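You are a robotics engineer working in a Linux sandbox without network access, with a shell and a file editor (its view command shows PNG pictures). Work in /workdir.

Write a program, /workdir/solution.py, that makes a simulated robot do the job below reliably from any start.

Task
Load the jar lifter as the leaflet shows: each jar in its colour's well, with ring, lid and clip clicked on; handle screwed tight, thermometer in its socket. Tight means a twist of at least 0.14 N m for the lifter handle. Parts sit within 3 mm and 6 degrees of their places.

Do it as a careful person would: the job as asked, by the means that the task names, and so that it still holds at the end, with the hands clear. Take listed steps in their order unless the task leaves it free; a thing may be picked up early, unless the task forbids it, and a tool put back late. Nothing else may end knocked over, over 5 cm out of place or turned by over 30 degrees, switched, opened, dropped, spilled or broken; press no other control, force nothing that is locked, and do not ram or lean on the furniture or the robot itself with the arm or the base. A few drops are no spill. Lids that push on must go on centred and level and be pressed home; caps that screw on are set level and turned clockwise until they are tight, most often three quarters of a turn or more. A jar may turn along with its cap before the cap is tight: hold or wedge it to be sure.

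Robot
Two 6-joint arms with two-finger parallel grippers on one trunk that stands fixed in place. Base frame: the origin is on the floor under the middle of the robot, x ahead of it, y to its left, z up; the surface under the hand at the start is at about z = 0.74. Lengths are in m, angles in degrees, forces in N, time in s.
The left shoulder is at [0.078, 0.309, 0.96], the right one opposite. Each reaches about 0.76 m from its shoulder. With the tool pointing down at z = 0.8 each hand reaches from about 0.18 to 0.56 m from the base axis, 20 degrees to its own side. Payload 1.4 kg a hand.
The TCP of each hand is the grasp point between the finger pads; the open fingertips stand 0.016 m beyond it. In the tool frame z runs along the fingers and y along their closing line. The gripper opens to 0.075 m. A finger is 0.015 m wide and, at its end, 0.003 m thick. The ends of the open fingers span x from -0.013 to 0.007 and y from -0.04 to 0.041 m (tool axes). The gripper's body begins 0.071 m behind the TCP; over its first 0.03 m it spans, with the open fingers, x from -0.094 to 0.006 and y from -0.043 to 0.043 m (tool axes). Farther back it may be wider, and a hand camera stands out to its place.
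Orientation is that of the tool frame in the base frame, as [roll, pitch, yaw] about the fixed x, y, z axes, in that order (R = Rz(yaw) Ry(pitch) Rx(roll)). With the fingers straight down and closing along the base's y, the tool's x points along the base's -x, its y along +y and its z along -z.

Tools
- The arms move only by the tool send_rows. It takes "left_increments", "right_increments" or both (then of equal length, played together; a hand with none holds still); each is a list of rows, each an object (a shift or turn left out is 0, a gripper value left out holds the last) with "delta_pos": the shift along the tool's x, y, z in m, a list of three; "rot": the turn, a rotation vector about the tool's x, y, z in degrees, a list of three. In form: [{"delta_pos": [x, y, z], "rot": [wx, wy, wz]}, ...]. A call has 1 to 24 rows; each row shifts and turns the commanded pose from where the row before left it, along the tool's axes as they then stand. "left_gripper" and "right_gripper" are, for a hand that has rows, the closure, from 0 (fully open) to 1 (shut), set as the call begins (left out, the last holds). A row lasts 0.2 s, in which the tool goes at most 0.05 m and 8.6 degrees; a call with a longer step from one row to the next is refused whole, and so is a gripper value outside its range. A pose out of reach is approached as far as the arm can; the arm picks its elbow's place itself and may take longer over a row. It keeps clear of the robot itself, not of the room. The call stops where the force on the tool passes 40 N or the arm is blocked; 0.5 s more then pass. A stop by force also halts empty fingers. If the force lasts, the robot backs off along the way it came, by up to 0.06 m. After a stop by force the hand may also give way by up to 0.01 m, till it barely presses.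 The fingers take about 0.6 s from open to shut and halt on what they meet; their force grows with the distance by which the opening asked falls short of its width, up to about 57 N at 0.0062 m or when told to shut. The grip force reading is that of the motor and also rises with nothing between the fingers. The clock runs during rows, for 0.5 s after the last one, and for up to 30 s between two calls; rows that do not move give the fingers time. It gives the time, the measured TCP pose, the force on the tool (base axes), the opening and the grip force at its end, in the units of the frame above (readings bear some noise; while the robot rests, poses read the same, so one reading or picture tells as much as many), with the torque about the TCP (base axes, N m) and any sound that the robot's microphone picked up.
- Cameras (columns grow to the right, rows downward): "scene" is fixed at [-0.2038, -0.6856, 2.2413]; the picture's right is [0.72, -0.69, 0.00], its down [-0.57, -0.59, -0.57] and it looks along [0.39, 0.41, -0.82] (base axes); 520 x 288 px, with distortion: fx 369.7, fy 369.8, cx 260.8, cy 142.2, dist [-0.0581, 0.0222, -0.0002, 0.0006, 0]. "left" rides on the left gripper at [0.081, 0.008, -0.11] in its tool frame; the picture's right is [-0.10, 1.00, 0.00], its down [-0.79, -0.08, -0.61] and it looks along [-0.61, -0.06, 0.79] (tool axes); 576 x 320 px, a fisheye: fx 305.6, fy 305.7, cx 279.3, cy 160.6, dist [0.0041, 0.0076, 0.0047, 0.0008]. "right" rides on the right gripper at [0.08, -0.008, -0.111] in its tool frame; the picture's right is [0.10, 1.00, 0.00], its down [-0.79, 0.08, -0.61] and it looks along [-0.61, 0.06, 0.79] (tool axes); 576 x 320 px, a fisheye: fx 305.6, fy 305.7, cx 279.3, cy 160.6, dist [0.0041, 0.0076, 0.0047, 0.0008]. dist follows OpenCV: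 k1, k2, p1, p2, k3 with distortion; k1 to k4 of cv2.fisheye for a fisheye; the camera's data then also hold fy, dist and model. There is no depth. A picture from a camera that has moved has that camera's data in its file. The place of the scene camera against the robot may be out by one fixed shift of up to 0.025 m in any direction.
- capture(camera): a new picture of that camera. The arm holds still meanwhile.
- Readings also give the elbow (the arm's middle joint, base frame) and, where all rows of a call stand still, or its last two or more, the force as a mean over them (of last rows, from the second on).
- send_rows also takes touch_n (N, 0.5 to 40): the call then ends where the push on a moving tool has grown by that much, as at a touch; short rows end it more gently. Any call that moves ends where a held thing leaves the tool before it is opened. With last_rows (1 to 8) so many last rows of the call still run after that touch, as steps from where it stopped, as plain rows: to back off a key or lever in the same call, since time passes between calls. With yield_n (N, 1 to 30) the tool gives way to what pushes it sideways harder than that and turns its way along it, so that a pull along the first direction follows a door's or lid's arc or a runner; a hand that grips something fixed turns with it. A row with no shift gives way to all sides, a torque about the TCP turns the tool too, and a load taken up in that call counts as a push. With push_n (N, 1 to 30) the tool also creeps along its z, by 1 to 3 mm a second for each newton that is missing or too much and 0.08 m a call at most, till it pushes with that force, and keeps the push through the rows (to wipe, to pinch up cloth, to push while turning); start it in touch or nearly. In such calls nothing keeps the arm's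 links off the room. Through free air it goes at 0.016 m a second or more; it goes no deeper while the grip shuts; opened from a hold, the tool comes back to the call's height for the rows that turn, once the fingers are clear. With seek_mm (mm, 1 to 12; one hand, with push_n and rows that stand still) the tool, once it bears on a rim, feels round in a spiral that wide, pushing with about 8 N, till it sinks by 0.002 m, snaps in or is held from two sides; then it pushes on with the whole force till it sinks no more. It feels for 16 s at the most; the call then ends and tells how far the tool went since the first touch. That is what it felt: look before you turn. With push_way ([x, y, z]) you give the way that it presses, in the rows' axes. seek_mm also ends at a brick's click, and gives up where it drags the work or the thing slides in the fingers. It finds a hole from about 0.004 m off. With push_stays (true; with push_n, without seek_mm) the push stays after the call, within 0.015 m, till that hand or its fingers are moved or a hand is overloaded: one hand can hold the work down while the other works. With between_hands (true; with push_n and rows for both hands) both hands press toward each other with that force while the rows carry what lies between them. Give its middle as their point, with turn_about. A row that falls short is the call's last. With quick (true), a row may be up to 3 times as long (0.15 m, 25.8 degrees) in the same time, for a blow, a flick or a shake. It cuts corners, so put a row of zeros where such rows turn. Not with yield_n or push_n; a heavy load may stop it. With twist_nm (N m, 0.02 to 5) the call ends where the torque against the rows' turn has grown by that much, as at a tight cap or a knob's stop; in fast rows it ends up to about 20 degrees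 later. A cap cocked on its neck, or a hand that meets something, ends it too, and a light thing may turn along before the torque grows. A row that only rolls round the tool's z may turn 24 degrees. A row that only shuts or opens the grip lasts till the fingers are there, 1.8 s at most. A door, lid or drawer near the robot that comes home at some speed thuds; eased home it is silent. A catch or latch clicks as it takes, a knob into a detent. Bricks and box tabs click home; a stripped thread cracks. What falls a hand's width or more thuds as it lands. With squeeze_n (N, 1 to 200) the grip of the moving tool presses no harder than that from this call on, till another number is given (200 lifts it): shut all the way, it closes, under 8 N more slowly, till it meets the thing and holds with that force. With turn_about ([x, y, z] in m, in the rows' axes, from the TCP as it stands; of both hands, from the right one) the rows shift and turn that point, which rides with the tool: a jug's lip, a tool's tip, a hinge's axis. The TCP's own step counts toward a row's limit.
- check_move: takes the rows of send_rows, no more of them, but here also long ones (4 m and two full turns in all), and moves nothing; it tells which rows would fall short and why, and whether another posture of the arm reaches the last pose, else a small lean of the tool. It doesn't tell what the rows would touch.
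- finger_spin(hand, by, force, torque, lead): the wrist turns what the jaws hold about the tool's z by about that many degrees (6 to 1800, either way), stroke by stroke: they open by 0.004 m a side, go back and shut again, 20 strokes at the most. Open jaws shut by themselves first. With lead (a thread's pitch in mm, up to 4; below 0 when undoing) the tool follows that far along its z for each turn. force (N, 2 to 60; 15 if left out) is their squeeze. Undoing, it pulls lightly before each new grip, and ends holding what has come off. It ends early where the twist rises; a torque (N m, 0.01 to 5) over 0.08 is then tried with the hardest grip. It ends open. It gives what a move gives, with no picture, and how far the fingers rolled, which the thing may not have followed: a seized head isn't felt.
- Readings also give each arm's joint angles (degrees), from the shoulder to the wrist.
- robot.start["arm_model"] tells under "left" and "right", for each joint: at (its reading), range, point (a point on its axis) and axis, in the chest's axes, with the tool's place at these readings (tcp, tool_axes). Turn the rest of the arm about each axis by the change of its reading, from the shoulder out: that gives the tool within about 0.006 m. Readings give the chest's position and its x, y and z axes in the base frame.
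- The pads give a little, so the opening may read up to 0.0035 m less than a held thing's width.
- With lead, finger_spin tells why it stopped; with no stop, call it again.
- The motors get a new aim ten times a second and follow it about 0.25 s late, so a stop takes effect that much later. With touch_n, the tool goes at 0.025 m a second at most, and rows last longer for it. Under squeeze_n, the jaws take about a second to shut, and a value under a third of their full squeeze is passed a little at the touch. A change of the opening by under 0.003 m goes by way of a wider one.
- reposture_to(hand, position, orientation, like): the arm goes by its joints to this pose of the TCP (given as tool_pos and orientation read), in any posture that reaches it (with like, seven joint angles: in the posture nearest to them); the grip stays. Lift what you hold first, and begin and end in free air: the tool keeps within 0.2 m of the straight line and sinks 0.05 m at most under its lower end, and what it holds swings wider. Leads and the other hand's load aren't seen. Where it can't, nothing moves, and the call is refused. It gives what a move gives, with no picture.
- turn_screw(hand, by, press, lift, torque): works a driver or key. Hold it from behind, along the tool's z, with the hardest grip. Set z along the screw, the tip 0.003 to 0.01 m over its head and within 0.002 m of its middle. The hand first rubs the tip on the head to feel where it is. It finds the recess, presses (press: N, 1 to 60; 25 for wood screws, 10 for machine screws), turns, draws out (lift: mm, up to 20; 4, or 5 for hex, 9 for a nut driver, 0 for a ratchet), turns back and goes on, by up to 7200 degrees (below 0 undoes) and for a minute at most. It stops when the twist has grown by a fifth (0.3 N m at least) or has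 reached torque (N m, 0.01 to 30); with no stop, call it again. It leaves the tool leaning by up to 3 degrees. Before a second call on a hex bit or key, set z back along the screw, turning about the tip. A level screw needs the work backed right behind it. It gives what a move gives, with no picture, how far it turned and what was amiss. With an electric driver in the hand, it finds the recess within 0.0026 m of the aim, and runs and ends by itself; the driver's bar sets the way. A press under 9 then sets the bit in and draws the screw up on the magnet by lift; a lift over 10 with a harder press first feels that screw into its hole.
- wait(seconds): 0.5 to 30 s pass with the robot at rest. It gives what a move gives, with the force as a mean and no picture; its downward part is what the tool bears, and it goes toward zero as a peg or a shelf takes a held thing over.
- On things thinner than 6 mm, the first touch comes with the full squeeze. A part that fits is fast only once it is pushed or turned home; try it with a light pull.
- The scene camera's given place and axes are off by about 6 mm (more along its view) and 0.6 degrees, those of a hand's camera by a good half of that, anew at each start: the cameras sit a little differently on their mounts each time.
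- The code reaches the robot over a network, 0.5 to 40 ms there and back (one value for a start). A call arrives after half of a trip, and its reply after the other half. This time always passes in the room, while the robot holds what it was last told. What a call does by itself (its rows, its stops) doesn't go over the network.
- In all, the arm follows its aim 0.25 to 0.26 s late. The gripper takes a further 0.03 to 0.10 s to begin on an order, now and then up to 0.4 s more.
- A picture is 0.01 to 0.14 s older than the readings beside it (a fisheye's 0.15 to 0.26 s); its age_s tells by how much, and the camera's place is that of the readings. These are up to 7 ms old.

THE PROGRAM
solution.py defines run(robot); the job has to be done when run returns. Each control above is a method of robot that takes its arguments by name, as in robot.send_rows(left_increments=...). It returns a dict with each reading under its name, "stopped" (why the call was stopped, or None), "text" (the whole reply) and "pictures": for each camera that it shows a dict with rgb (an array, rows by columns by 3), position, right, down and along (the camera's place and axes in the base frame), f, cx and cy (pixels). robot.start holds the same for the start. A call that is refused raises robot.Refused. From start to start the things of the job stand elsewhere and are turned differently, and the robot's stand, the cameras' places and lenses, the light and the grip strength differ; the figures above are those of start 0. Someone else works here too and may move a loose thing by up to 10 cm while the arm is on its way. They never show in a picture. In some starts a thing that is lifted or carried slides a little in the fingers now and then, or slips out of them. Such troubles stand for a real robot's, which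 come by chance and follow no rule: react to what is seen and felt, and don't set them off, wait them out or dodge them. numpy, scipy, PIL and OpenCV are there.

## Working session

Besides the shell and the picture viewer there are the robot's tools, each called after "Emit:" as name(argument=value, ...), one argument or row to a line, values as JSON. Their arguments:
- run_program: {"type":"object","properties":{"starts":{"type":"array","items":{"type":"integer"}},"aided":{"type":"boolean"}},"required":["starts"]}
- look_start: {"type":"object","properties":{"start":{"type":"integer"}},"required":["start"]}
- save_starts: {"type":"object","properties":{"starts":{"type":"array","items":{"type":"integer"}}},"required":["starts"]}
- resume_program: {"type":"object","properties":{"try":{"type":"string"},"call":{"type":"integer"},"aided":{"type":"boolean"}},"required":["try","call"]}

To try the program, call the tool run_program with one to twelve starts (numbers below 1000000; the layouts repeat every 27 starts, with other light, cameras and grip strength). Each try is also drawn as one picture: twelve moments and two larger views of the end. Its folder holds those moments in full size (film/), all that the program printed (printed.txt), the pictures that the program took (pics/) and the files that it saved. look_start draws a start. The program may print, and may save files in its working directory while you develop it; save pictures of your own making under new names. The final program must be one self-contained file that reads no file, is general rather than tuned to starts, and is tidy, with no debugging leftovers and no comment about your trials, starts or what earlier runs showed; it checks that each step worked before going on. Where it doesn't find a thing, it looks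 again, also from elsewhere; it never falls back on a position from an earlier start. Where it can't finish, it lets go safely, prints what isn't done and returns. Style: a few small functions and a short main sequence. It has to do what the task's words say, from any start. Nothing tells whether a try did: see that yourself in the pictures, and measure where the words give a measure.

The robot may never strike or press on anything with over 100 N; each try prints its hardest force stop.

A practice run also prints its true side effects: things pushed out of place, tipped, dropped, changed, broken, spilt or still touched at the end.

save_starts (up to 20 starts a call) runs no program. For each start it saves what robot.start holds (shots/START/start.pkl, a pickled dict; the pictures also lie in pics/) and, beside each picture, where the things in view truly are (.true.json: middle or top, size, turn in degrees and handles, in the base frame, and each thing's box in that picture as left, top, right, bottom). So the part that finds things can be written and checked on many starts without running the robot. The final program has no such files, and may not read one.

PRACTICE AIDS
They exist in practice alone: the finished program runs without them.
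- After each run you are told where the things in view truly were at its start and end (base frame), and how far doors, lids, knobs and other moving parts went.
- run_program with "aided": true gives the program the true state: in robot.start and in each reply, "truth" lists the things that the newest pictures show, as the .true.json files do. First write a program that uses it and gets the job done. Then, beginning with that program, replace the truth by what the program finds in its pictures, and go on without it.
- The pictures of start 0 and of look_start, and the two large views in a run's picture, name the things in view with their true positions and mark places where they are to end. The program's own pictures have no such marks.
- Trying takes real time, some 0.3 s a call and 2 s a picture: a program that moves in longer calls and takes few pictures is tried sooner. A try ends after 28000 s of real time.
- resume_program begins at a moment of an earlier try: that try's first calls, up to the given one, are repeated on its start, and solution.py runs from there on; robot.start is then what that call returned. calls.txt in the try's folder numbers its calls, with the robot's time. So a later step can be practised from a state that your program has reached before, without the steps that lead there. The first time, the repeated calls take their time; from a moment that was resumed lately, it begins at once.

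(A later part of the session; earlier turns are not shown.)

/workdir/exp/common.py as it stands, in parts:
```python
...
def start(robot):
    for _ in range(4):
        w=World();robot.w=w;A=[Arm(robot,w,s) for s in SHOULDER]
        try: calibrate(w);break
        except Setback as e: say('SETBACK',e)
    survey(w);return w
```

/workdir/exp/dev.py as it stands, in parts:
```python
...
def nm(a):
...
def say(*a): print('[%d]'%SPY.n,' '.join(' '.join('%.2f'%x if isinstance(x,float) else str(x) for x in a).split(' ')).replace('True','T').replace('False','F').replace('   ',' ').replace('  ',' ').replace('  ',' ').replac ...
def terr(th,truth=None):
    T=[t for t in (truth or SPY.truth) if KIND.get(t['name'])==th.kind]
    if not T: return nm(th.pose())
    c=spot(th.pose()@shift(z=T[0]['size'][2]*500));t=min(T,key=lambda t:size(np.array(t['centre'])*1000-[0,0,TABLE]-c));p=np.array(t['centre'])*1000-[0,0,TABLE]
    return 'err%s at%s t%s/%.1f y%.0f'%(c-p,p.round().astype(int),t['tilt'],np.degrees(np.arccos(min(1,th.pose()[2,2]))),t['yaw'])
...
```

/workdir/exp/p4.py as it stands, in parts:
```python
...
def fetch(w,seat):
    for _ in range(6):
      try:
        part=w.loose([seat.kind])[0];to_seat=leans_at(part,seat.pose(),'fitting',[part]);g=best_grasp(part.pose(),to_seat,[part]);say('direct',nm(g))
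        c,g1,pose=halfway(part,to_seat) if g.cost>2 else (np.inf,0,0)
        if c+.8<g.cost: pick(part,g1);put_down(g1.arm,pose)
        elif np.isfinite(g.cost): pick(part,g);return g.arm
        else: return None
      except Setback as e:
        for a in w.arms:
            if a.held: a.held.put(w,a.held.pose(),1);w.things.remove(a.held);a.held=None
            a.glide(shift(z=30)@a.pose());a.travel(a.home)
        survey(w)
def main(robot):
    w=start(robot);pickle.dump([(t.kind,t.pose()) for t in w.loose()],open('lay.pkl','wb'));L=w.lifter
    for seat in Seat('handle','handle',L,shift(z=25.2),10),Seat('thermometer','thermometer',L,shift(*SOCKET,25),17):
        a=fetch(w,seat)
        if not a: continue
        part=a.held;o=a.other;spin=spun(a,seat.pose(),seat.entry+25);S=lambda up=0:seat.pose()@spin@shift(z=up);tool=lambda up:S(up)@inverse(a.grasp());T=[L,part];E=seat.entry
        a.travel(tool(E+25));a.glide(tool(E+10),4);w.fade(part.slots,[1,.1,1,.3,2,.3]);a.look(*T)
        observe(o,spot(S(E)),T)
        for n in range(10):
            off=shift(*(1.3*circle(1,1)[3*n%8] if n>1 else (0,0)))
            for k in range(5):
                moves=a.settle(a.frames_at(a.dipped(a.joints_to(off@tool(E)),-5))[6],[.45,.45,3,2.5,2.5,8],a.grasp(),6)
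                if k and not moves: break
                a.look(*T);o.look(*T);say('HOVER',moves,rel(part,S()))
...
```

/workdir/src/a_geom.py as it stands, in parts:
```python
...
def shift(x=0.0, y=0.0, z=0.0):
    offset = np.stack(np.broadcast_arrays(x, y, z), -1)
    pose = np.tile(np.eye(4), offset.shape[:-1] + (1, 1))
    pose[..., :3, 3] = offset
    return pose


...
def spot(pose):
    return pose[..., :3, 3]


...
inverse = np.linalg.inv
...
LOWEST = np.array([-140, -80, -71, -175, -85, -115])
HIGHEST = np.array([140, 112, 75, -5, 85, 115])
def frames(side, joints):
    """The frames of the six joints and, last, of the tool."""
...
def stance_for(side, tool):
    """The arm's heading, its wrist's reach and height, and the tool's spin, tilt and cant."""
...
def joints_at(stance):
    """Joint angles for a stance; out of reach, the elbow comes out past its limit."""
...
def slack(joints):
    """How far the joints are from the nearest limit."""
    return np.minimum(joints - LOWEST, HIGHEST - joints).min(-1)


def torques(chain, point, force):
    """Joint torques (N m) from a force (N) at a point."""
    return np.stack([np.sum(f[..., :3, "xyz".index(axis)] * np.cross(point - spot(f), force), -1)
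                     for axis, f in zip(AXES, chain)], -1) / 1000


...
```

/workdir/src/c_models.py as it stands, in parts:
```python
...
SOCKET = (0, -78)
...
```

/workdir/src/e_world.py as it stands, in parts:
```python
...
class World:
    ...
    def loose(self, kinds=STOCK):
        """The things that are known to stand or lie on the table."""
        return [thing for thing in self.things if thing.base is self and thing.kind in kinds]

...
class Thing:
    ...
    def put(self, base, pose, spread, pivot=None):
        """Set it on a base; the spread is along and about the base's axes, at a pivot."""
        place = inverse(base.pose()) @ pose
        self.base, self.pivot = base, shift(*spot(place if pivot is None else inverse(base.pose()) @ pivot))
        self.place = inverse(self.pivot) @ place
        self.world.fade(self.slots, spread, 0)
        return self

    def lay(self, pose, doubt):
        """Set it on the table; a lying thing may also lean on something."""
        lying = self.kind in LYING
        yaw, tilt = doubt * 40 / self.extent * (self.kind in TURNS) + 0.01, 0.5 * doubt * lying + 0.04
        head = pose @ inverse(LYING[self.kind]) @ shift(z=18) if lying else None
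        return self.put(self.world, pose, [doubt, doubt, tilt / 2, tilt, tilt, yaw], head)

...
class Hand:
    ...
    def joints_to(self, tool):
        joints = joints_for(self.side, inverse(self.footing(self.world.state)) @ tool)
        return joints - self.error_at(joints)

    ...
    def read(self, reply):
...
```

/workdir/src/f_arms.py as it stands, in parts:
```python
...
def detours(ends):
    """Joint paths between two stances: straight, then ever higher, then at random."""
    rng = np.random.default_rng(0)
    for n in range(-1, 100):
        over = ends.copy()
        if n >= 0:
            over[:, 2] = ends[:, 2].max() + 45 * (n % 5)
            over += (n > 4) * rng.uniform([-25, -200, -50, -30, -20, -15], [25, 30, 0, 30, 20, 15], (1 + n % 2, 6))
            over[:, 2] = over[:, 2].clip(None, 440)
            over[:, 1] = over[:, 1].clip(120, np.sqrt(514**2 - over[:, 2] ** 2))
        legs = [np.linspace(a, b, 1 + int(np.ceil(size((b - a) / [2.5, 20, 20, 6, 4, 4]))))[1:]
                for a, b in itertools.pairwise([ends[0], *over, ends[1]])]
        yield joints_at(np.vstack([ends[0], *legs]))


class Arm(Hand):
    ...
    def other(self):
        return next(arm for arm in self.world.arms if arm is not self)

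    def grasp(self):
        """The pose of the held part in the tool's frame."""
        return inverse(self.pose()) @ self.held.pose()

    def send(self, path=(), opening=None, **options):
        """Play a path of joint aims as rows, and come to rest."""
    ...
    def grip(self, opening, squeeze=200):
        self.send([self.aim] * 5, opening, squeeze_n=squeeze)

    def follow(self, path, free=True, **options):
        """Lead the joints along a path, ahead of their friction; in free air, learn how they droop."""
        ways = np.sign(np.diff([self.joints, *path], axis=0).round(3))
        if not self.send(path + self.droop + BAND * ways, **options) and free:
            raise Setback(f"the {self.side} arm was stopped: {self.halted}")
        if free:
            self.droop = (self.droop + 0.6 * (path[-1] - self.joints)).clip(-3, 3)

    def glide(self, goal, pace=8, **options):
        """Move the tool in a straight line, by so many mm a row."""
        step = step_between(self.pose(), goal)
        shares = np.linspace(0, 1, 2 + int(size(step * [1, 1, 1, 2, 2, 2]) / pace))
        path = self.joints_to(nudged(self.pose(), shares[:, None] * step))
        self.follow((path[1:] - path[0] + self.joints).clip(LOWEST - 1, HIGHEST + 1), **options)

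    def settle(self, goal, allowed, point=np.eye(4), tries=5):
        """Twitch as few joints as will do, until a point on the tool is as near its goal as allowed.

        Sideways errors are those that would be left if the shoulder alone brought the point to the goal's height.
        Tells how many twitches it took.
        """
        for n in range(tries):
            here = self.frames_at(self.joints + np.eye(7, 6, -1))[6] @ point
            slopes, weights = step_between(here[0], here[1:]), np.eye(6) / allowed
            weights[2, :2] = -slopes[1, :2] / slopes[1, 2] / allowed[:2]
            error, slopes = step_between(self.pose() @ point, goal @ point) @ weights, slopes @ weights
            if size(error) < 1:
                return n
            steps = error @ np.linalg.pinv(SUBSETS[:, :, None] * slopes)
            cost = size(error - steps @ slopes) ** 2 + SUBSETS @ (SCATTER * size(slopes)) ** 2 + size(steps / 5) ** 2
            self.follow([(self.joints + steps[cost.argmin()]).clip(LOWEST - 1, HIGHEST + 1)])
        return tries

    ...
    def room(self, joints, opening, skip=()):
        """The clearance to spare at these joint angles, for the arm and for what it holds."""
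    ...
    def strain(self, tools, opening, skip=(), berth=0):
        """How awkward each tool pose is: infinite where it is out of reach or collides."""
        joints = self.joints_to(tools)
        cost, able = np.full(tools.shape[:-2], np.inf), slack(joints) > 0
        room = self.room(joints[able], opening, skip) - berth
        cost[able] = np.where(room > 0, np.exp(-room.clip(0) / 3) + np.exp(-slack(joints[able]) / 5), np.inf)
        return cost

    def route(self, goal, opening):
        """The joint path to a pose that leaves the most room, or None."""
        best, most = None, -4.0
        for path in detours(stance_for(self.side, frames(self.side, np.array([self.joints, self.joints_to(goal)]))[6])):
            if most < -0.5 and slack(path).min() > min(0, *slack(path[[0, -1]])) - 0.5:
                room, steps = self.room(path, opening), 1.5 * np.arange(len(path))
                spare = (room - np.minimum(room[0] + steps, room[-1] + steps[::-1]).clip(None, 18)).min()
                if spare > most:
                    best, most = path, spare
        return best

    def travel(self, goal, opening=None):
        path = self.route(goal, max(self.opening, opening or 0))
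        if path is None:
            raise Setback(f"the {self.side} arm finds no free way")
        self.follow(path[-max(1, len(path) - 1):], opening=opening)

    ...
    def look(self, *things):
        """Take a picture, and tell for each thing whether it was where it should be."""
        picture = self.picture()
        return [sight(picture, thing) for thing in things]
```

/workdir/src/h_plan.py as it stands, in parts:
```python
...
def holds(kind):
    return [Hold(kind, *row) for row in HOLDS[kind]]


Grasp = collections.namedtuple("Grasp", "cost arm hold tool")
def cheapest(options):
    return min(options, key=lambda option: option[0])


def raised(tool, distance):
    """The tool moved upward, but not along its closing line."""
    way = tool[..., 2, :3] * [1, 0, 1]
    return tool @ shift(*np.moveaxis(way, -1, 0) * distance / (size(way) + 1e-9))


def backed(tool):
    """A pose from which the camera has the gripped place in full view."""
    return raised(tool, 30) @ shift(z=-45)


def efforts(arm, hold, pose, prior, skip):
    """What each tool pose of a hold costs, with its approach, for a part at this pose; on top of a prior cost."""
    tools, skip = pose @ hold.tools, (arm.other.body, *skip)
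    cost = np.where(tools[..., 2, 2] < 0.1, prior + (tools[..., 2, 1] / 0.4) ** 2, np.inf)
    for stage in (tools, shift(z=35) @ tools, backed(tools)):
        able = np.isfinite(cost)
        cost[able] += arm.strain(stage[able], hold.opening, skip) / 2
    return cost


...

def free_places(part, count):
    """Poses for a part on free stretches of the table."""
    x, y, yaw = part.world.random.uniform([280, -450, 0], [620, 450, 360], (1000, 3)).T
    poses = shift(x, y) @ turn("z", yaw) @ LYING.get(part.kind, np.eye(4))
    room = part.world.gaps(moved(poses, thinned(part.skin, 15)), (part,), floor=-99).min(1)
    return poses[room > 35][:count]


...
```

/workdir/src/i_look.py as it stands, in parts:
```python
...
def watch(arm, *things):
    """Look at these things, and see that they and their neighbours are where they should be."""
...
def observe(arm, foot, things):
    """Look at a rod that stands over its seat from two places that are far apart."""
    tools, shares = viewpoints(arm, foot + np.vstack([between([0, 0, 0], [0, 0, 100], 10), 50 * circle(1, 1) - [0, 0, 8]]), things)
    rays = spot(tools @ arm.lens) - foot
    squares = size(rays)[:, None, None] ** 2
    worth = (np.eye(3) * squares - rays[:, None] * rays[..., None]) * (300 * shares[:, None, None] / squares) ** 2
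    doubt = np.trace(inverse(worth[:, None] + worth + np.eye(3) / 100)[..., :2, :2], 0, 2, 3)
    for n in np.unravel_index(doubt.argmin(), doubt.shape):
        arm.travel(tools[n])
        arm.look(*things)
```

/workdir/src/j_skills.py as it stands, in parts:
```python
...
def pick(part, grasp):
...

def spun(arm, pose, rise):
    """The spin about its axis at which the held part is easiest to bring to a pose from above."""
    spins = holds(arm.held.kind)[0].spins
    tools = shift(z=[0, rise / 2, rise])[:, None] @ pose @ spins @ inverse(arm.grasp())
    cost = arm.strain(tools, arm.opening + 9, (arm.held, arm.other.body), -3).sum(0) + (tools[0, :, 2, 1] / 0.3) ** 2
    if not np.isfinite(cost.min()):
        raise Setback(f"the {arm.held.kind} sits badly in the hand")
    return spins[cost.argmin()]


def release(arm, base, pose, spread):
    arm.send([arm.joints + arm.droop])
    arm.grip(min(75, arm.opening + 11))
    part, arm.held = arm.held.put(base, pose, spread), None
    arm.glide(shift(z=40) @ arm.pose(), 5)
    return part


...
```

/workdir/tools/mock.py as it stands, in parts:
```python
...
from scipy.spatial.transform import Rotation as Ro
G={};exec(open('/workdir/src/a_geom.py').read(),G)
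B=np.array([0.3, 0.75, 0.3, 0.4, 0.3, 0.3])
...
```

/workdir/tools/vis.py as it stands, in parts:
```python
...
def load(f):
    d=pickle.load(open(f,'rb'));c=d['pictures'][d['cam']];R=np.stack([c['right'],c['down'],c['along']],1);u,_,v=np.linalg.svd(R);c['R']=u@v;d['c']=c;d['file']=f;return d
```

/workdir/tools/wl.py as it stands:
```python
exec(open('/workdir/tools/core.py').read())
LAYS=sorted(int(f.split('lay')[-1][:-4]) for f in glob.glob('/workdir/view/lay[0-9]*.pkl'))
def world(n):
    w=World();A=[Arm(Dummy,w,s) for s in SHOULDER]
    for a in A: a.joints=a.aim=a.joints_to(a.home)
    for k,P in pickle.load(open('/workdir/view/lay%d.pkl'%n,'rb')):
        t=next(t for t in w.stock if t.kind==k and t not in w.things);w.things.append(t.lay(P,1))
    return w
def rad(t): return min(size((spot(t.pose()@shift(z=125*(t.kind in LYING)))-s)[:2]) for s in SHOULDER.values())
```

```bash
cd /workdir && python3 - <<'E'
s=open('src/h_plan.py').read()
a=s.index('def efforts');b=s.index('def free_places')
s=s[:a]+'''def efforts(arm, tools, opening, prior, skip, berth=0):
    """What it costs to come to each tool pose and to leave it, on top of a prior cost."""
    cost = np.where(tools[..., 2, 2] < 0.1, prior + (tools[..., 2, 1] / 0.4) ** 2, np.inf)
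    for stage in (tools, shift(z=35) @ tools, backed(tools)):
        able = np.isfinite(cost)
        cost[able] += arm.strain(stage[able], opening, (arm.other.body, *skip), berth) / 2
    return cost


def leans_at(part, pose):
    """For each arm and hold, what each lean costs for fitting a part at this pose."""
    return {(arm, hold): efforts(arm, pose @ hold.tools, hold.opening, hold.fitting, [part]).min(0)
            for arm in part.world.arms for hold in holds(part.kind)}


def best_grasp(part, pose, leans=None, skip=()):
    """The cheapest grasp of a part at this pose: for carrying it, or given what each lean costs at its seat."""
    leans = leans or {(arm, hold): hold.carrying for arm in part.world.arms for hold in holds(part.kind)}
    costs = {(arm, hold): efforts(arm, pose @ hold.tools, hold.opening, prior, [part, *skip])
             for (arm, hold), prior in leans.items()}
    return cheapest(Grasp(cost.min(), arm, hold, hold.tools.reshape(-1, 4, 4)[cost.argmin()])
                    for (arm, hold), cost in costs.items())


def spun(arm, pose):
    """What it costs to let go of the held part at a pose, and the pose with the spin that makes it easiest."""
    poses = pose @ holds(arm.held.kind)[0].spins
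    cost = efforts(arm, poses @ inverse(arm.grasp()), arm.opening + 11, 0, [arm.held], -2)
    return cost.min(), poses[cost.argmin()]


'''+s[b:]
s=s.replace("def free_places(part, count):","def free_places(part):").replace("return poses[room > 35][:count]","return poses[room > 35]")
open('src/h_plan.py','w').write(s)
s=open('src/j_skills.py').read()
s=s[:s.index('def spun')]+'''def release(arm, base, pose):
    arm.send([arm.joints + arm.droop])
    arm.grip(min(75, arm.opening + 11))
    part, arm.held = arm.held.put(base, pose, 1), None
    arm.glide(raised(arm.pose(), 30), 5)
    arm.glide(arm.pose() @ shift(z=-45))
    return part


def put_down(arm, leans=None):
    """Set the held part on the table, where it is easy to take up again at these leans."""
    part = arm.held
    places = (place for place in map(functools.partial(spun, arm), free_places(part)) if place[0] < 3)
    options = [(cost / 3 + min(9, best_grasp(part, pose, leans).cost if leans else 0), pose)
               for cost, pose in itertools.islice(places, 40)]
    pose = cheapest(options)[1]
    arm.travel(shift(z=35) @ pose @ inverse(arm.grasp()))
    watch(arm, part)
    arm.glide(shift(z=-1) @ pose @ inverse(arm.grasp()), 3, free=False)
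    release(arm, arm.world, shift(*spot(part.pose() - pose)[:2]) @ pose)
    watch(arm, part.lay(part.pose(), 5))
'''
open('src/j_skills.py','w').write(s)
s=open('exp/p4.py').read()
a=s.index("    for _ in range(6):");b=s.index("      except Setback")
s=s[:a]+'''    for n in range(6):
      try:
        part=w.loose([seat.kind])[0];to_seat=leans_at(part,seat.pose());g=best_grasp(part,part.pose(),to_seat);least=min(c.min() for c in to_seat.values());say('direct',nm(g),least)
        if g.cost<least+1+n/2: pick(part,g);return g.arm
        g=best_grasp(part,part.pose())
        if not np.isfinite(g.cost): return None
        pick(part,g);put_down(g.arm,to_seat)
'''+s[b:]
s=s.replace("spin=spun(a,seat.pose(),seat.entry+25)","spin=inverse(seat.pose())@spun(a,seat.pose())[1]")
open('exp/p4.py','w').write(s)
E
cat > tools/mk2.sh <<'E'
#!/bin/bash
# mock on layouts, print condensed logs
cd /workdir; printf '%s\n' "$@" | xargs -P2 -I{} sh -c "timeout ${T:-280} python3 tools/mock2.py {} > /tmp/mockout{} 2>&1"
for n in "$@"; do echo "== $(tail -1 /tmp/mockout$n)"; grep -E "${G:-direct|pick|SETBACK|Error|cpu|observe}" /tmp/mock$n/log.txt | cut -c1-${C:-110} | head -${H:-14}; done
E
chmod +x tools/mk2.sh; ./mk exp/p4.py; time tools/mk2.sh 3 13 21 26 24 23
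```

```text
== mock 3 296 539.0000000000011
[0] direct <L w32 lean-126 cinf> 0.32
[0] > pick handle <R w14 lean133 c0.5>
[21] direct <R w32 lean56 c1.5> 0.32
[21] > pick handle <R w32 lean56 c1.5>
[36] > observe L [545.3 -42.2 35.2] (lifter handle)
[266] direct <R w38 lean42 c1.0> 0.18
[266] > pick thermometer <R w38 lean42 c1.0>
[267] SETBACK pick the right arm finds no free way
[271] direct <R w38 lean42 c1.0> 0.18
[271] > pick thermometer <R w38 lean42 c1.0>
[272] SETBACK pick the right arm finds no free way
[276] direct <R w38 lean42 c1.0> 0.18
[276] > pick thermometer <R w38 lean42 c1.0>
[277] SETBACK pick the right arm finds no free way
== mock 13 318 620.7000000000005
[0] direct <R w32 lean-42 c2.0> 0.15
[0] > pick handle <R w14 lean-63 c0.4>
[20] direct <L w32 lean49 c1.1> 0.15
[20] > pick handle <L w32 lean49 c1.1>
[39] > observe R [439.0 -38.6 35.2] (lifter handle)
[253] direct <R w38 lean49 c1.3> 0.09
[253] > pick thermometer <R w6 lean-70 c0.2>
[273] direct <R w38 lean42 c0.8> 0.09
[273] > pick thermometer <R w38 lean42 c0.8>
[289] > observe L [361.0 -35.8 42.0] (lifter thermometer)
[318] cpu 51.37
== mock 21 318 625.9000000000003
[0] direct <R w32 lean91 c3.9> 0.19
[0] > pick handle <R w14 lean98 c0.2>
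[20] direct <R w32 lean49 c1.1> 0.19
[20] > pick handle <R w32 lean49 c1.1>
[37] > observe L [453.7 10.2 35.2] (lifter handle)
[253] direct <L w38 lean-140 cinf> 0.10
[253] > pick thermometer <R w6 lean119 c0.2>
[273] direct <L w38 lean42 c0.8> 0.10
[273] > pick thermometer <L w38 lean42 c0.8>
[291] > observe R [375.8 6.5 42.0] (lifter thermometer)
[318] cpu 56.24
== mock 26 343 619.6000000000016
[0] direct <L w32 lean-42 c1.9> 0.10
[0] > pick handle <R w14 lean-70 c0.2>
[20] direct <R w32 lean49 c1.1> 0.10
[20] > pick handle <R w32 lean49 c1.1>
[35] > observe L [430.0 116.1 35.2] (lifter handle)
[240] direct <L w38 lean-140 cinf> 0.05
[240] > pick thermometer <R w6 lean105 c0.6>
[261] direct <R w38 lean42 c0.8> 0.05
[261] > pick thermometer <R w38 lean42 c0.8>
[277] > observe L [352.9 104.1 42.0] (lifter thermometer)
[343] cpu 51.48
== mock 24 253 514.5000000000009
[0] direct <L w32 lean-126 cinf> 0.18
[0] > pick handle <R w14 lean84 c1.6>
[19] direct <R w32 lean49 c1.1> 0.18
[19] > pick handle <R w32 lean49 c1.1>
[35] > observe L [448.0 -17.9 35.2] (lifter handle)
[216] direct <R w38 lean63 c2.2> 0.32
[216] > pick thermometer <R w6 lean-56 c0.5>
[236] direct <R w38 lean42 c0.8> 0.32
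[236] > pick thermometer <R w38 lean42 c0.8>
[251] > observe L [525.9 -15.0 42.0] (lifter thermometer)
[253] SETBACK observe the left arm finds no free way
 observe(o,spot(S(E)),T)
 File "/workdir/solution.py", line 1081, in observe
[253] cpu 47.91
== mock 23 296 566.7000000000005
[0] direct <L w32 lean-126 cinf> 0.18
[0] > pick handle <L w14 lean-63 c1.8>
[22] direct <L w32 lean49 c1.1> 0.18
[22] > pick handle <L w32 lean49 c1.1>
[38] > observe R [491.2 95.6 35.2] (lifter handle)
[252] direct <R w38 lean42 c0.8> 0.09
[252] > pick thermometer <R w38 lean42 c0.8>
[268] > observe L [413.2 92.9 42.0] (lifter thermometer)
[296] cpu 34.17
real	2m31.062s
user	4m26.289s
sys	0m7.631s
```

```bash
cd /workdir && cat > /tmp/a.py <<'E'
exec(open('/workdir/tools/wl.py').read())
w=world(3);t=w.stock[-1];g=best_grasp(t,t.pose(),leans_at(t,w.lifter.pose()@shift(*SOCKET,25)));a=g.arm
goal=backed(t.pose()@g.tool);J=np.array([a.joints,a.joints_to(goal)]);E=stance_for(a.side,frames(a.side,J)[6]);print(J,E)
for p in itertools.islice(detours(E),8): print(len(p),slack(p).min(),np.minimum(p-LOWEST,HIGHEST-p).min(0),a.room(p,51).min())
E
python3 /tmp/a.py
```

```text
[[-55.0   3.6   6.4  -9.9  -0.0   0.0]
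 [-78.1  15.8  55.4 -76.6  40.3 -98.3]] [[-55.0 268.1 280.3   0.0   0.0   0.0]
 [-78.1 207.7  41.5 -96.3  40.6   0.0]]
26 4.938883060347159 [61.9 80.8 19.6  4.9 44.7 16.7] -7.918735382411735
35 -8.957099323608979 [61.9 70.3 19.6 -9.0 44.7 16.7] 8.014074615393083
41 -19.23923775879809 [ 61.9  70.3  19.6 -19.2  44.7  16.7] 8.014074615393083
45 -30.079042797313427 [ 61.9  70.3  19.6 -30.1  44.7  16.7] 8.014074615393083
49 -42.744091686815445 [ 61.9  70.3  19.6 -42.7  44.7  16.7] 8.014074615393083
51 -51.89800162150382 [ 61.9  70.3   5.4 -51.9  44.7  16.7] 8.014074615393083
61 -15.429647264329503 [ 41.1  56.3  19.6 -15.4  28.8   5.2] 7.980391532410449
48 -29.166330136097805 [ 53.7  52.0  19.2 -29.2  44.7  16.7] -19.50980069135641
```

```bash
cd /workdir && python3 - <<'E'
s=open('src/f_arms.py').read()
s=s.replace('''            if most < -0.5 and slack(path).min() > min(0, *slack(path[[0, -1]])) - 0.5:
                room, steps = self.room(path, opening), 1.5 * np.arange(len(path))
                spare = (room - np.minimum(room[0] + steps, room[-1] + steps[::-1]).clip(None, 18)).min()
                if spare > most:
                    best, most = path, spare
''','''            room, steps = self.room(path, opening), 1.5 * np.arange(len(path))
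            spare = (room - np.minimum(room[0] + steps, room[-1] + steps[::-1]).clip(None, 18)).min()
            if spare > most:
                best, most = path, spare
            if spare > -0.5:
                break
''')
s=s.replace("yield joints_at(np.vstack([ends[0], *legs]))","yield limited(joints_at(np.vstack([ends[0], *legs])))")
s=s.replace("self.follow((path[1:] - path[0] + self.joints).clip(LOWEST - 1, HIGHEST + 1), **options)","self.follow(path[1:] - path[0] + self.joints, **options)")
s=s.replace("self.follow([(self.joints + steps[cost.argmin()]).clip(LOWEST - 1, HIGHEST + 1)])","self.follow([self.joints + steps[cost.argmin()]])")
s=s.replace('''        ways = np.sign(np.diff([self.joints, *path], axis=0).round(3))''','''        path = limited(path)
        ways = np.sign(np.diff([self.joints, *path], axis=0).round(3))''')
open('src/f_arms.py','w').write(s)
s=open('src/a_geom.py').read()
s=s.replace('''def torques(chain''','''def limited(joints):
    return np.clip(joints, LOWEST - 1, HIGHEST + 1)


def torques(chain''',1)
open('src/a_geom.py','w').write(s)
E
python3 -c "
import pickle;r=pickle.load(open('/workdir/shots/0/start.pkl','rb'));m=r['arm_model']['left']
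print({k:(v if k!='joints' else [(j['at'],j['range']) for j in v]) for k,v in m.items()} if isinstance(m,dict) else m, r['left_joint angles'])" | cut -c1-700; ./mk exp/p4.py; G="SETBACK|Error|cpu" tools/mk2.sh 3 24
```

```text
{'at': [-25.49, 5.64, 0.0, 96.74, 77.51, 90.54, -25.38], 'range': [[-148.0, 173.0], [-88.0, 118.0], [0.0, 0.0], [2.0, 175.0], [-88.0, 88.0], [2.0, 178.0], [-118.0, 118.0]], 'point': [[0.06, 0.3, -0.0409], [0.0781, 0.3086, 0.0], [0.0781, 0.3086, 0.0], [0.1015, 0.3198, 0.2627], [0.3291, 0.4283, 0.2688], [0.3649, 0.4454, 0.1949], [0.3292, 0.4287, 0.1595]], 'axis': [[0.0, 0.0, -1.0], [-0.4303, 0.9027, 0.0], [0.0, 0.0, 0.0], [-0.4303, 0.9027, 0.0], [-0.4303, 0.9027, 0.0], [0.9027, 0.4303, 0.002], [0.0023, -0.0094, 1.0]], 'slides': [False, False, False, False, False, False, False], 'tcp': [0.2849, 0.4298, 0.0286], 'tool_axes': [[-1.0, -0.0019, 0.0023], [-0.0018, 1.0, 0.0094], [-0.0023, 0.0094, -1.
== mock 3 351 639.8000000000011
[351] cpu 27.66
== mock 24 249 505.50000000000085
[249] SETBACK observe the left arm finds no free way
[249] cpu 50.66
```

```bash
cd /workdir && python3 - <<'E'
s=open('src/i_look.py').read()
s=s.replace('''    for n in np.unravel_index(doubt.argmin(), doubt.shape):
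        arm.travel(tools[n])
        arm.look(*things)
''','''    ranking = doubt.min(1).argsort()
    for _ in range(2):
        chosen = next((n for n in ranking if arm.route(tools[n], 0) is not None), 0)
        arm.travel(tools[chosen])
        arm.look(*things)
        ranking = doubt[chosen].argsort()
''')
open('src/i_look.py','w').write(s)
E
./mk exp/p4.py; G="SETBACK|Error|cpu" tools/mk2.sh 24
```

```text
== mock 24 313 602.8000000000012
[313] cpu 59.97
```

Emit:
run_program(
  starts=[6,10,20,25,8],
  aided=true,
)

```text
start 6: the program ran to its end; ended at 329 s after 148 calls; force stops 0; side effects: none; picture: runs/019_start6/film.png
truly, at the start (base frame, m): jar lifter middle [0.423, -0.034, 0.761], turned -88.0 degrees; bottled plum jar middle [0.376, 0.125, 0.781], turned -36.0 degrees; rubber ring middle [0.427, -0.2, 0.762], turned -92.0 degrees; bottling lid middle [0.527, -0.198, 0.747], turned -107.0 degrees; bottled apricot jar middle [0.511, 0.147, 0.781], turned -52.0 degrees; rubber ring middle [0.424, -0.286, 0.762], turned -92.0 degrees; bottling lid middle [0.243, -0.318, 0.747], turned 72.0 degrees; bottled gooseberry jar middle [0.305, 0.263, 0.781], turned 20.0 degrees; rubber ring middle [0.421, -0.372, 0.762], turned -92.0 degrees; bottling lid middle [0.584, -0.356, 0.747], turned -51.0 degrees; bottling thermometer middle [0.274, -0.31, 0.752], turned -9.0 degrees; spring clip middle [0.598, 0.064, 0.759], turned -66.0 degrees; spring clip middle [0.556, 0.23, 0.759], turned -173.0 degrees; spring clip middle [0.617, 0.302, 0.759], turned 67.0 degrees; lifter handle middle [0.68, -0.192, 0.752], turned -1.0 degrees; ring board middle [0.424, -0.286, 0.752], turned -92.0 degrees
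truly, at the end (base frame, m): jar lifter middle [0.423, -0.034, 0.761], turned -88.0 degrees; bottled plum jar middle [0.376, 0.125, 0.781], turned -36.0 degrees; rubber ring middle [0.427, -0.2, 0.762], turned -92.0 degrees; bottling lid middle [0.527, -0.198, 0.747], turned -107.0 degrees; bottled apricot jar middle [0.511, 0.147, 0.781], turned -52.0 degrees; rubber ring middle [0.424, -0.286, 0.762], turned -92.0 degrees; bottling lid middle [0.243, -0.318, 0.747], turned 72.0 degrees; rubber ring middle [0.421, -0.372, 0.762], turned -92.0 degrees; bottling lid middle [0.584, -0.356, 0.747], turned -51.0 degrees; bottling thermometer middle [0.345, -0.037, 0.815], turned 140.0 degrees; spring clip middle [0.598, 0.064, 0.759], turned -66.0 degrees; spring clip middle [0.556, 0.23, 0.759], turned -173.0 degrees; spring clip middle [0.617, 0.302, 0.759], turned 67.0 degrees; lifter handle middle [0.68, -0.192, 0.752], turned -1.0 degrees; ring board middle [0.424, -0.286, 0.752], turned -92.0 degrees

start 10: the program ran to its end; ended at 434 s after 169 calls; force stops 1, the hardest at 40 N; side effects: lifter handle is still touched; picture: runs/019_start10/film.png
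truly, at the start (base frame, m): jar lifter middle [0.446, 0.099, 0.761], turned -90.0 degrees; bottled plum jar middle [0.23, 0.412, 0.781], turned -107.0 degrees; rubber ring middle [0.39, -0.065, 0.762], turned -86.0 degrees; bottling lid middle [0.621, 0.076, 0.747], turned 102.0 degrees; bottled apricot jar middle [0.465, 0.302, 0.781], turned 3.0 degrees; rubber ring middle [0.396, -0.151, 0.762], turned -86.0 degrees; bottling lid middle [0.463, -0.374, 0.747], turned -13.0 degrees; bottled gooseberry jar middle [0.593, 0.402, 0.781], turned -33.0 degrees; rubber ring middle [0.402, -0.237, 0.762], turned -86.0 degrees; bottling lid middle [0.495, -0.133, 0.747], turned -55.0 degrees; bottling thermometer middle [0.606, -0.255, 0.752], turned -39.0 degrees; spring clip middle [0.254, 0.147, 0.759], turned 31.0 degrees; spring clip middle [0.537, 0.489, 0.759], turned 164.0 degrees; spring clip middle [0.554, 0.248, 0.759], turned 130.0 degrees; lifter handle middle [0.695, -0.142, 0.752], turned 0.0 degrees; ring board middle [0.396, -0.151, 0.752], turned -86.0 degrees
truly, at the end (base frame, m): jar lifter middle [0.446, 0.099, 0.761], turned -90.0 degrees; bottled plum jar middle [0.23, 0.412, 0.781], turned -107.0 degrees; rubber ring middle [0.39, -0.065, 0.762], turned -86.0 degrees; bottling lid middle [0.621, 0.076, 0.747], turned 102.0 degrees; bottled apricot jar middle [0.465, 0.302, 0.781], turned 3.0 degrees; rubber ring middle [0.396, -0.151, 0.762], turned -86.0 degrees; bottling lid middle [0.463, -0.374, 0.747], turned -13.0 degrees; bottled gooseberry jar middle [0.593, 0.402, 0.781], turned -33.0 degrees; rubber ring middle [0.402, -0.237, 0.762], turned -86.0 degrees; bottling lid middle [0.495, -0.133, 0.747], turned -55.0 degrees;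 bottling thermometer middle [0.606, -0.255, 0.752], turned -39.0 degrees; spring clip middle [0.254, 0.147, 0.759], turned 31.0 degrees; spring clip middle [0.537, 0.489, 0.759], turned 164.0 degrees; spring clip middle [0.554, 0.248, 0.759], turned 130.0 degrees; lifter handle middle [0.229, -0.514, 0.987], turned -105.0 degrees
IndexError('list index out of range')

start 20: the program ran to its end; ended at 421 s after 164 calls; force stops 0; side effects: none; picture: runs/019_start20/film.png
truly, at the start (base frame, m): jar lifter middle [0.431, -0.006, 0.761], turned -89.0 degrees; bottled plum jar middle [0.297, 0.145, 0.781], turned -2.0 degrees; rubber ring middle [0.35, -0.194, 0.762], turned -70.0 degrees; bottling lid middle [0.694, -0.331, 0.747], turned 99.0 degrees; bottled apricot jar middle [0.558, 0.215, 0.781], turned 119.0 degrees; rubber ring middle [0.38, -0.275, 0.762], turned -70.0 degrees; bottling lid middle [0.613, 0.043, 0.747], turned 109.0 degrees; bottled gooseberry jar middle [0.394, 0.466, 0.781], turned 179.0 degrees; rubber ring middle [0.41, -0.355, 0.762], turned -70.0 degrees; bottling lid middle [0.538, -0.203, 0.747], turned 120.0 degrees; bottling thermometer middle [0.689, -0.246, 0.752], turned 124.0 degrees; spring clip middle [0.627, 0.404, 0.759], turned -151.0 degrees; spring clip middle [0.473, 0.406, 0.759], turned -123.0 degrees; spring clip middle [0.347, 0.246, 0.759], turned 139.0 degrees; lifter handle middle [0.672, -0.169, 0.752], turned -180.0 degrees; ring board middle [0.38, -0.275, 0.752], turned -70.0 degrees
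truly, at the end (base frame, m): jar lifter middle [0.431, -0.006, 0.761], turned -89.0 degrees; bottled plum jar middle [0.297, 0.145, 0.781], turned -2.0 degrees; rubber ring middle [0.35, -0.194, 0.762], turned -70.0 degrees; bottling lid middle [0.694, -0.331, 0.747], turned 99.0 degrees; bottled apricot jar middle [0.558, 0.215, 0.781], turned 119.0 degrees; rubber ring middle [0.38, -0.275, 0.762], turned -70.0 degrees; bottling lid middle [0.613, 0.043, 0.747], turned 109.0 degrees; bottled gooseberry jar middle [0.394, 0.466, 0.781], turned 179.0 degrees; rubber ring middle [0.41, -0.355, 0.762], turned -70.0 degrees; bottling lid middle [0.538, -0.203, 0.747], turned 120.0 degrees; bottling thermometer middle [0.353, -0.007, 0.815], turned 107.0 degrees; spring clip middle [0.627, 0.404, 0.759], turned -151.0 degrees; spring clip middle [0.347, 0.246, 0.759], turned 139.0 degrees; lifter handle middle [0.672, -0.169, 0.752], turned -180.0 degrees; ring board middle [0.38, -0.275, 0.752], turned -70.0 degrees

start 25: the program ran to its end; ended at 1154 s after 600 calls; force stops 0; side effects: none; picture: runs/019_start25/film.png
truly, at the start (base frame, m): jar lifter middle [0.465, -0.005, 0.761], turned 93.0 degrees; bottled plum jar middle [0.474, 0.334, 0.781], turned -103.0 degrees; rubber ring middle [0.485, -0.169, 0.762], turned -90.0 degrees; bottling lid middle [0.58, -0.288, 0.747], turned -167.0 degrees; bottled apricot jar middle [0.486, 0.208, 0.781], turned 7.0 degrees; rubber ring middle [0.485, -0.255, 0.762], turned -90.0 degrees; bottling lid middle [0.645, -0.046, 0.747], turned -25.0 degrees; bottled gooseberry jar middle [0.722, 0.253, 0.781], turned -79.0 degrees; rubber ring middle [0.485, -0.341, 0.762], turned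 -90.0 degrees; bottling lid middle [0.396, -0.32, 0.747], turned -47.0 degrees; bottling thermometer middle [0.77, -0.25, 0.752], turned 3.0 degrees; spring clip middle [0.577, 0.165, 0.759], turned 97.0 degrees; spring clip middle [0.657, 0.141, 0.759], turned 66.0 degrees; spring clip middle [0.561, 0.31, 0.759], turned -50.0 degrees; lifter handle middle [0.563, -0.355, 0.752], turned 25.0 degrees; ring board middle [0.485, -0.255, 0.752], turned -90.0 degrees
truly, at the end (base frame, m): jar lifter middle [0.465, -0.004, 0.761], turned 93.0 degrees; bottled plum jar middle [0.474, 0.334, 0.781], turned -103.0 degrees; rubber ring middle [0.485, -0.169, 0.762], turned -90.0 degrees; bottling lid middle [0.58, -0.288, 0.747], turned -167.0 degrees; bottled apricot jar middle [0.486, 0.208, 0.781], turned 7.0 degrees; rubber ring middle [0.485, -0.255, 0.762], turned -90.0 degrees; bottling lid middle [0.645, -0.046, 0.747], turned -25.0 degrees; bottled gooseberry jar middle [0.722, 0.253, 0.781], turned -79.0 degrees; rubber ring middle [0.485, -0.341, 0.762], turned -90.0 degrees; bottling lid middle [0.396, -0.32, 0.747], turned -47.0 degrees; bottling thermometer middle [0.864, -0.157, 0.752], turned 96.0 degrees; spring clip middle [0.577, 0.165, 0.759], turned 97.0 degrees; spring clip middle [0.657, 0.141, 0.759], turned 66.0 degrees; spring clip middle [0.561, 0.31, 0.759], turned -50.0 degrees; lifter handle middle [0.465, -0.004, 0.84], turned 78.0 degrees; ring board middle [0.485, -0.255, 0.752], turned -90.0 degrees

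start 8: the program ran to its end; ended at 1440 s after 918 calls; force stops 0; side effects: lifter meter is still touched; picture: runs/019_start8/film.png
truly, at the start (base frame, m): jar lifter middle [0.46, -0.1, 0.761], turned -90.0 degrees; bottled plum jar middle [0.412, 0.078, 0.781], turned 49.0 degrees; rubber ring middle [0.331, -0.295, 0.762], turned -94.0 degrees; bottling lid middle [0.656, -0.056, 0.747], turned -147.0 degrees; bottled apricot jar middle [0.509, 0.1, 0.781], turned 109.0 degrees; rubber ring middle [0.325, -0.38, 0.762], turned -94.0 degrees; bottling lid middle [0.493, -0.525, 0.747], turned -95.0 degrees; bottled gooseberry jar middle [0.474, 0.369, 0.781], turned 24.0 degrees; rubber ring middle [0.319, -0.466, 0.762], turned -94.0 degrees; bottling lid middle [0.533, -0.382, 0.747], turned -99.0 degrees; bottling thermometer middle [0.43, -0.365, 0.752], turned -113.0 degrees; spring clip middle [0.62, -0.176, 0.759], turned -38.0 degrees; spring clip middle [0.223, 0.103, 0.759], turned -92.0 degrees; spring clip middle [0.628, 0.153, 0.759], turned -154.0 degrees; lifter handle middle [0.637, 0.029, 0.759], turned 179.0 degrees; ring board middle [0.325, -0.38, 0.752], turned -94.0 degrees
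truly, at the end (base frame, m): jar lifter middle [0.46, -0.094, 0.761], turned -87.0 degrees; bottled plum jar middle [0.412, 0.078, 0.781], turned 49.0 degrees; rubber ring middle [0.331, -0.295, 0.762], turned -94.0 degrees; bottling lid middle [0.656, -0.056, 0.747], turned -147.0 degrees; bottled apricot jar middle [0.509, 0.1, 0.781], turned 109.0 degrees; rubber ring middle [0.325, -0.38, 0.762], turned -94.0 degrees; bottling lid middle [0.493, -0.525, 0.747], turned -95.0 degrees; bottled gooseberry jar middle [0.474, 0.369, 0.781], turned 24.0 degrees; rubber ring middle [0.319, -0.466, 0.762], turned -94.0 degrees; bottling lid middle [0.533, -0.382, 0.747], turned -99.0 degrees; bottling thermometer middle [0.38, -0.091, 0.849], turned 128.0 degrees; spring clip middle [0.62, -0.176, 0.759], turned -38.0 degrees; spring clip middle [0.223, 0.103, 0.759], turned -92.0 degrees; spring clip middle [0.628, 0.153, 0.759], turned -154.0 degrees; lifter handle middle [0.46, -0.094, 0.84], turned 105.0 degrees; ring board middle [0.325, -0.38, 0.752], turned -94.0 degrees
```

```bash
cd /workdir && for n in 6 10 20 25 8; do cp runs/019_start$n/lay.pkl view/lay$n.pkl; done; cat > tools/lg.sh <<'E'
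#!/bin/bash
# lg.sh RUN from to [exclude-regex]
awk -F'[][]' -v a=${2:-0} -v b=${3:-99999} '{if($2~/^[0-9]+$/)n=$2+0; if(n>=a&&n<=b)print}' /workdir/runs/$1/log.txt | grep -Ev "${4:-^\[[0-9]*\] *(see|find)}" | cut -c1-${C:-140}
E
chmod +x tools/lg.sh; tools/lg.sh 019_start25 60 480 'see |find|HOVER|DOWN seen'| head -70; grep -c HOVER runs/019_start25/log.txt
```

```text
[68] direct <R w32 lean91 c4.1> 0.18
[68] > pick handle <R w14 lean91 c0.2>
[79] > put_down R 
[83] > release R [234 -43 7]
[87] < release handle
[88] direct <L w32 lean49 c1.1> 0.18
[88] > pick handle <L w32 lean49 c1.1>
[107] > observe R [449.2 -7.2 35.2] (lifter handle)
[151] DOWN [0.0 0.0] [-0.1 -0.7 8.8 0.6 0.7 -0.5] [-1.9 1.2 1.2] [10.0 8.0 3.0]
[182] DOWN [0.0 0.0] [-0.3 -0.3 7.6 0.8 0.7 -0.7] [-1.2 0.2 -0.5] [0.0 1.0 1.0]
[184] TURN [4.0 1.2 8.6 -0.3 -0.6 -14.2] [-2.4 1.0 -0.9] [1.0 0.0 6.0]
[185] TURN [4.4 -0.4 9.6 -0.0 -1.0 -29.5] [-2.2 0.5 -0.7] [1.0 -3.0 0.0]
[186] TURN [6.7 -0.5 10.2 0.1 -1.4 -44.4] [-1.9 0.5 -0.7] [1.0 -3.0 3.0]
[189] PULL [9.6 -2.4 21.0 -0.0 -2.1 -44.6] [-0.7 0.4 -1.6] [1.0 -4.0 -2.0]
[231] DOWN [-0.0 -1.3] [-0.4 -1.9 9.3 -0.2 1.6 -42.3] [0.4 0.1 2.3] [9.0 1.0 0.0]
[274] DOWN [0.9 0.9] [0.3 0.3 9.3 -0.2 2.0 -41.3] [-2.9 1.0 -0.0] [2.0 -1.0 -3.0]
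[317] DOWN [-1.3 0.0] [-0.6 -1.2 9.6 -0.3 2.0 -41.0] [-2.3 0.8 0.1] [5.0 -2.0 -1.0]
[319] TURN [1.9 -2.6 10.1 -0.5 -0.3 -15.2] [2.2 -0.5 0.6] [3.0 -2.0 -3.0]
[320] TURN [-2.0 -1.3 4.8 -0.1 0.4 -29.9] [-2.3 0.8 -1.7] [-15.0 0.0 1.0]
[321] TURN [-0.6 -1.6 5.4 -0.2 0.2 -44.1] [-0.6 -1.2 -0.6] [17.0 23.0 5.0]
[324] PULL [-1.7 -1.4 6.5 -0.0 0.3 -44.4] [-3.3 0.1 -7.8] [-38.0 -8.0 5.0]
[328] DOWN 0 [-1.6 -1.0 5.6 -0.9 1.1 -0.4] [-0.5 0.6 2.2] [10.0 12.0 -2.0]
[329] DOWN -6 [-1.4 -2.2 4.0 -0.7 0.8 -0.3] [-1.9 2.7 5.7] [25.0 26.0 -4.0]
[332] RELEASED [-0.6 -0.6 6.3 -0.2 0.8 0.0]
[341] STROKE [4, 4, 2, 4, 6] [-3.6 -0.3 0.0] 13.80
[344] UP 7.15
[354] STROKE [1, 4, 3, -2, -1] [-3.6 0.2 0.3] 13.00
[357] UP 7.48
[366] STROKE [4, 7, 7, 2, 1] [-2.9 -0.2 -0.1] 11.00
[369] UP 7.67
[378] STROKE [8, 7, 5, 3, 5] [-2.2 -0.6 0.3] 10.30
[381] UP 7.83
[391] STROKE [1, -3, 2, -2, 1] [-2.5 0.2 0.1] 11.40
[394] UP 7.93
[403] STROKE [2, 5, 5, 6, 5] [-2.9 -0.2 -0.2] 13.90
[406] UP 7.99
[416] STROKE [7, 5, 9, -1, 3] [-2.3 -0.3 0.3] 9.10
[419] UP 8.05
[429] STROKE [2, 4, -2, 2, 3] [-0.2 -0.7 0.7] 13.10
[432] UP 8.10
[441] STROKE [6, 4, 8, 0, 6] [-3.1 0.3 0.2] 12.60
[444] UP 8.16
[455] STROKE [4, 4, 5, 6, 2] [-3.3 0.6 0.1] 11.00
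[458] UP 8.20
[467] STROKE [4, 0, 2, 4, 5] [-3.0 0.5 -0.0] 11.80
[470] UP 8.23
[480] STROKE [7, 4, 6, 3, 2] [-2.7 0.2 -0.1] 8.90
24
```

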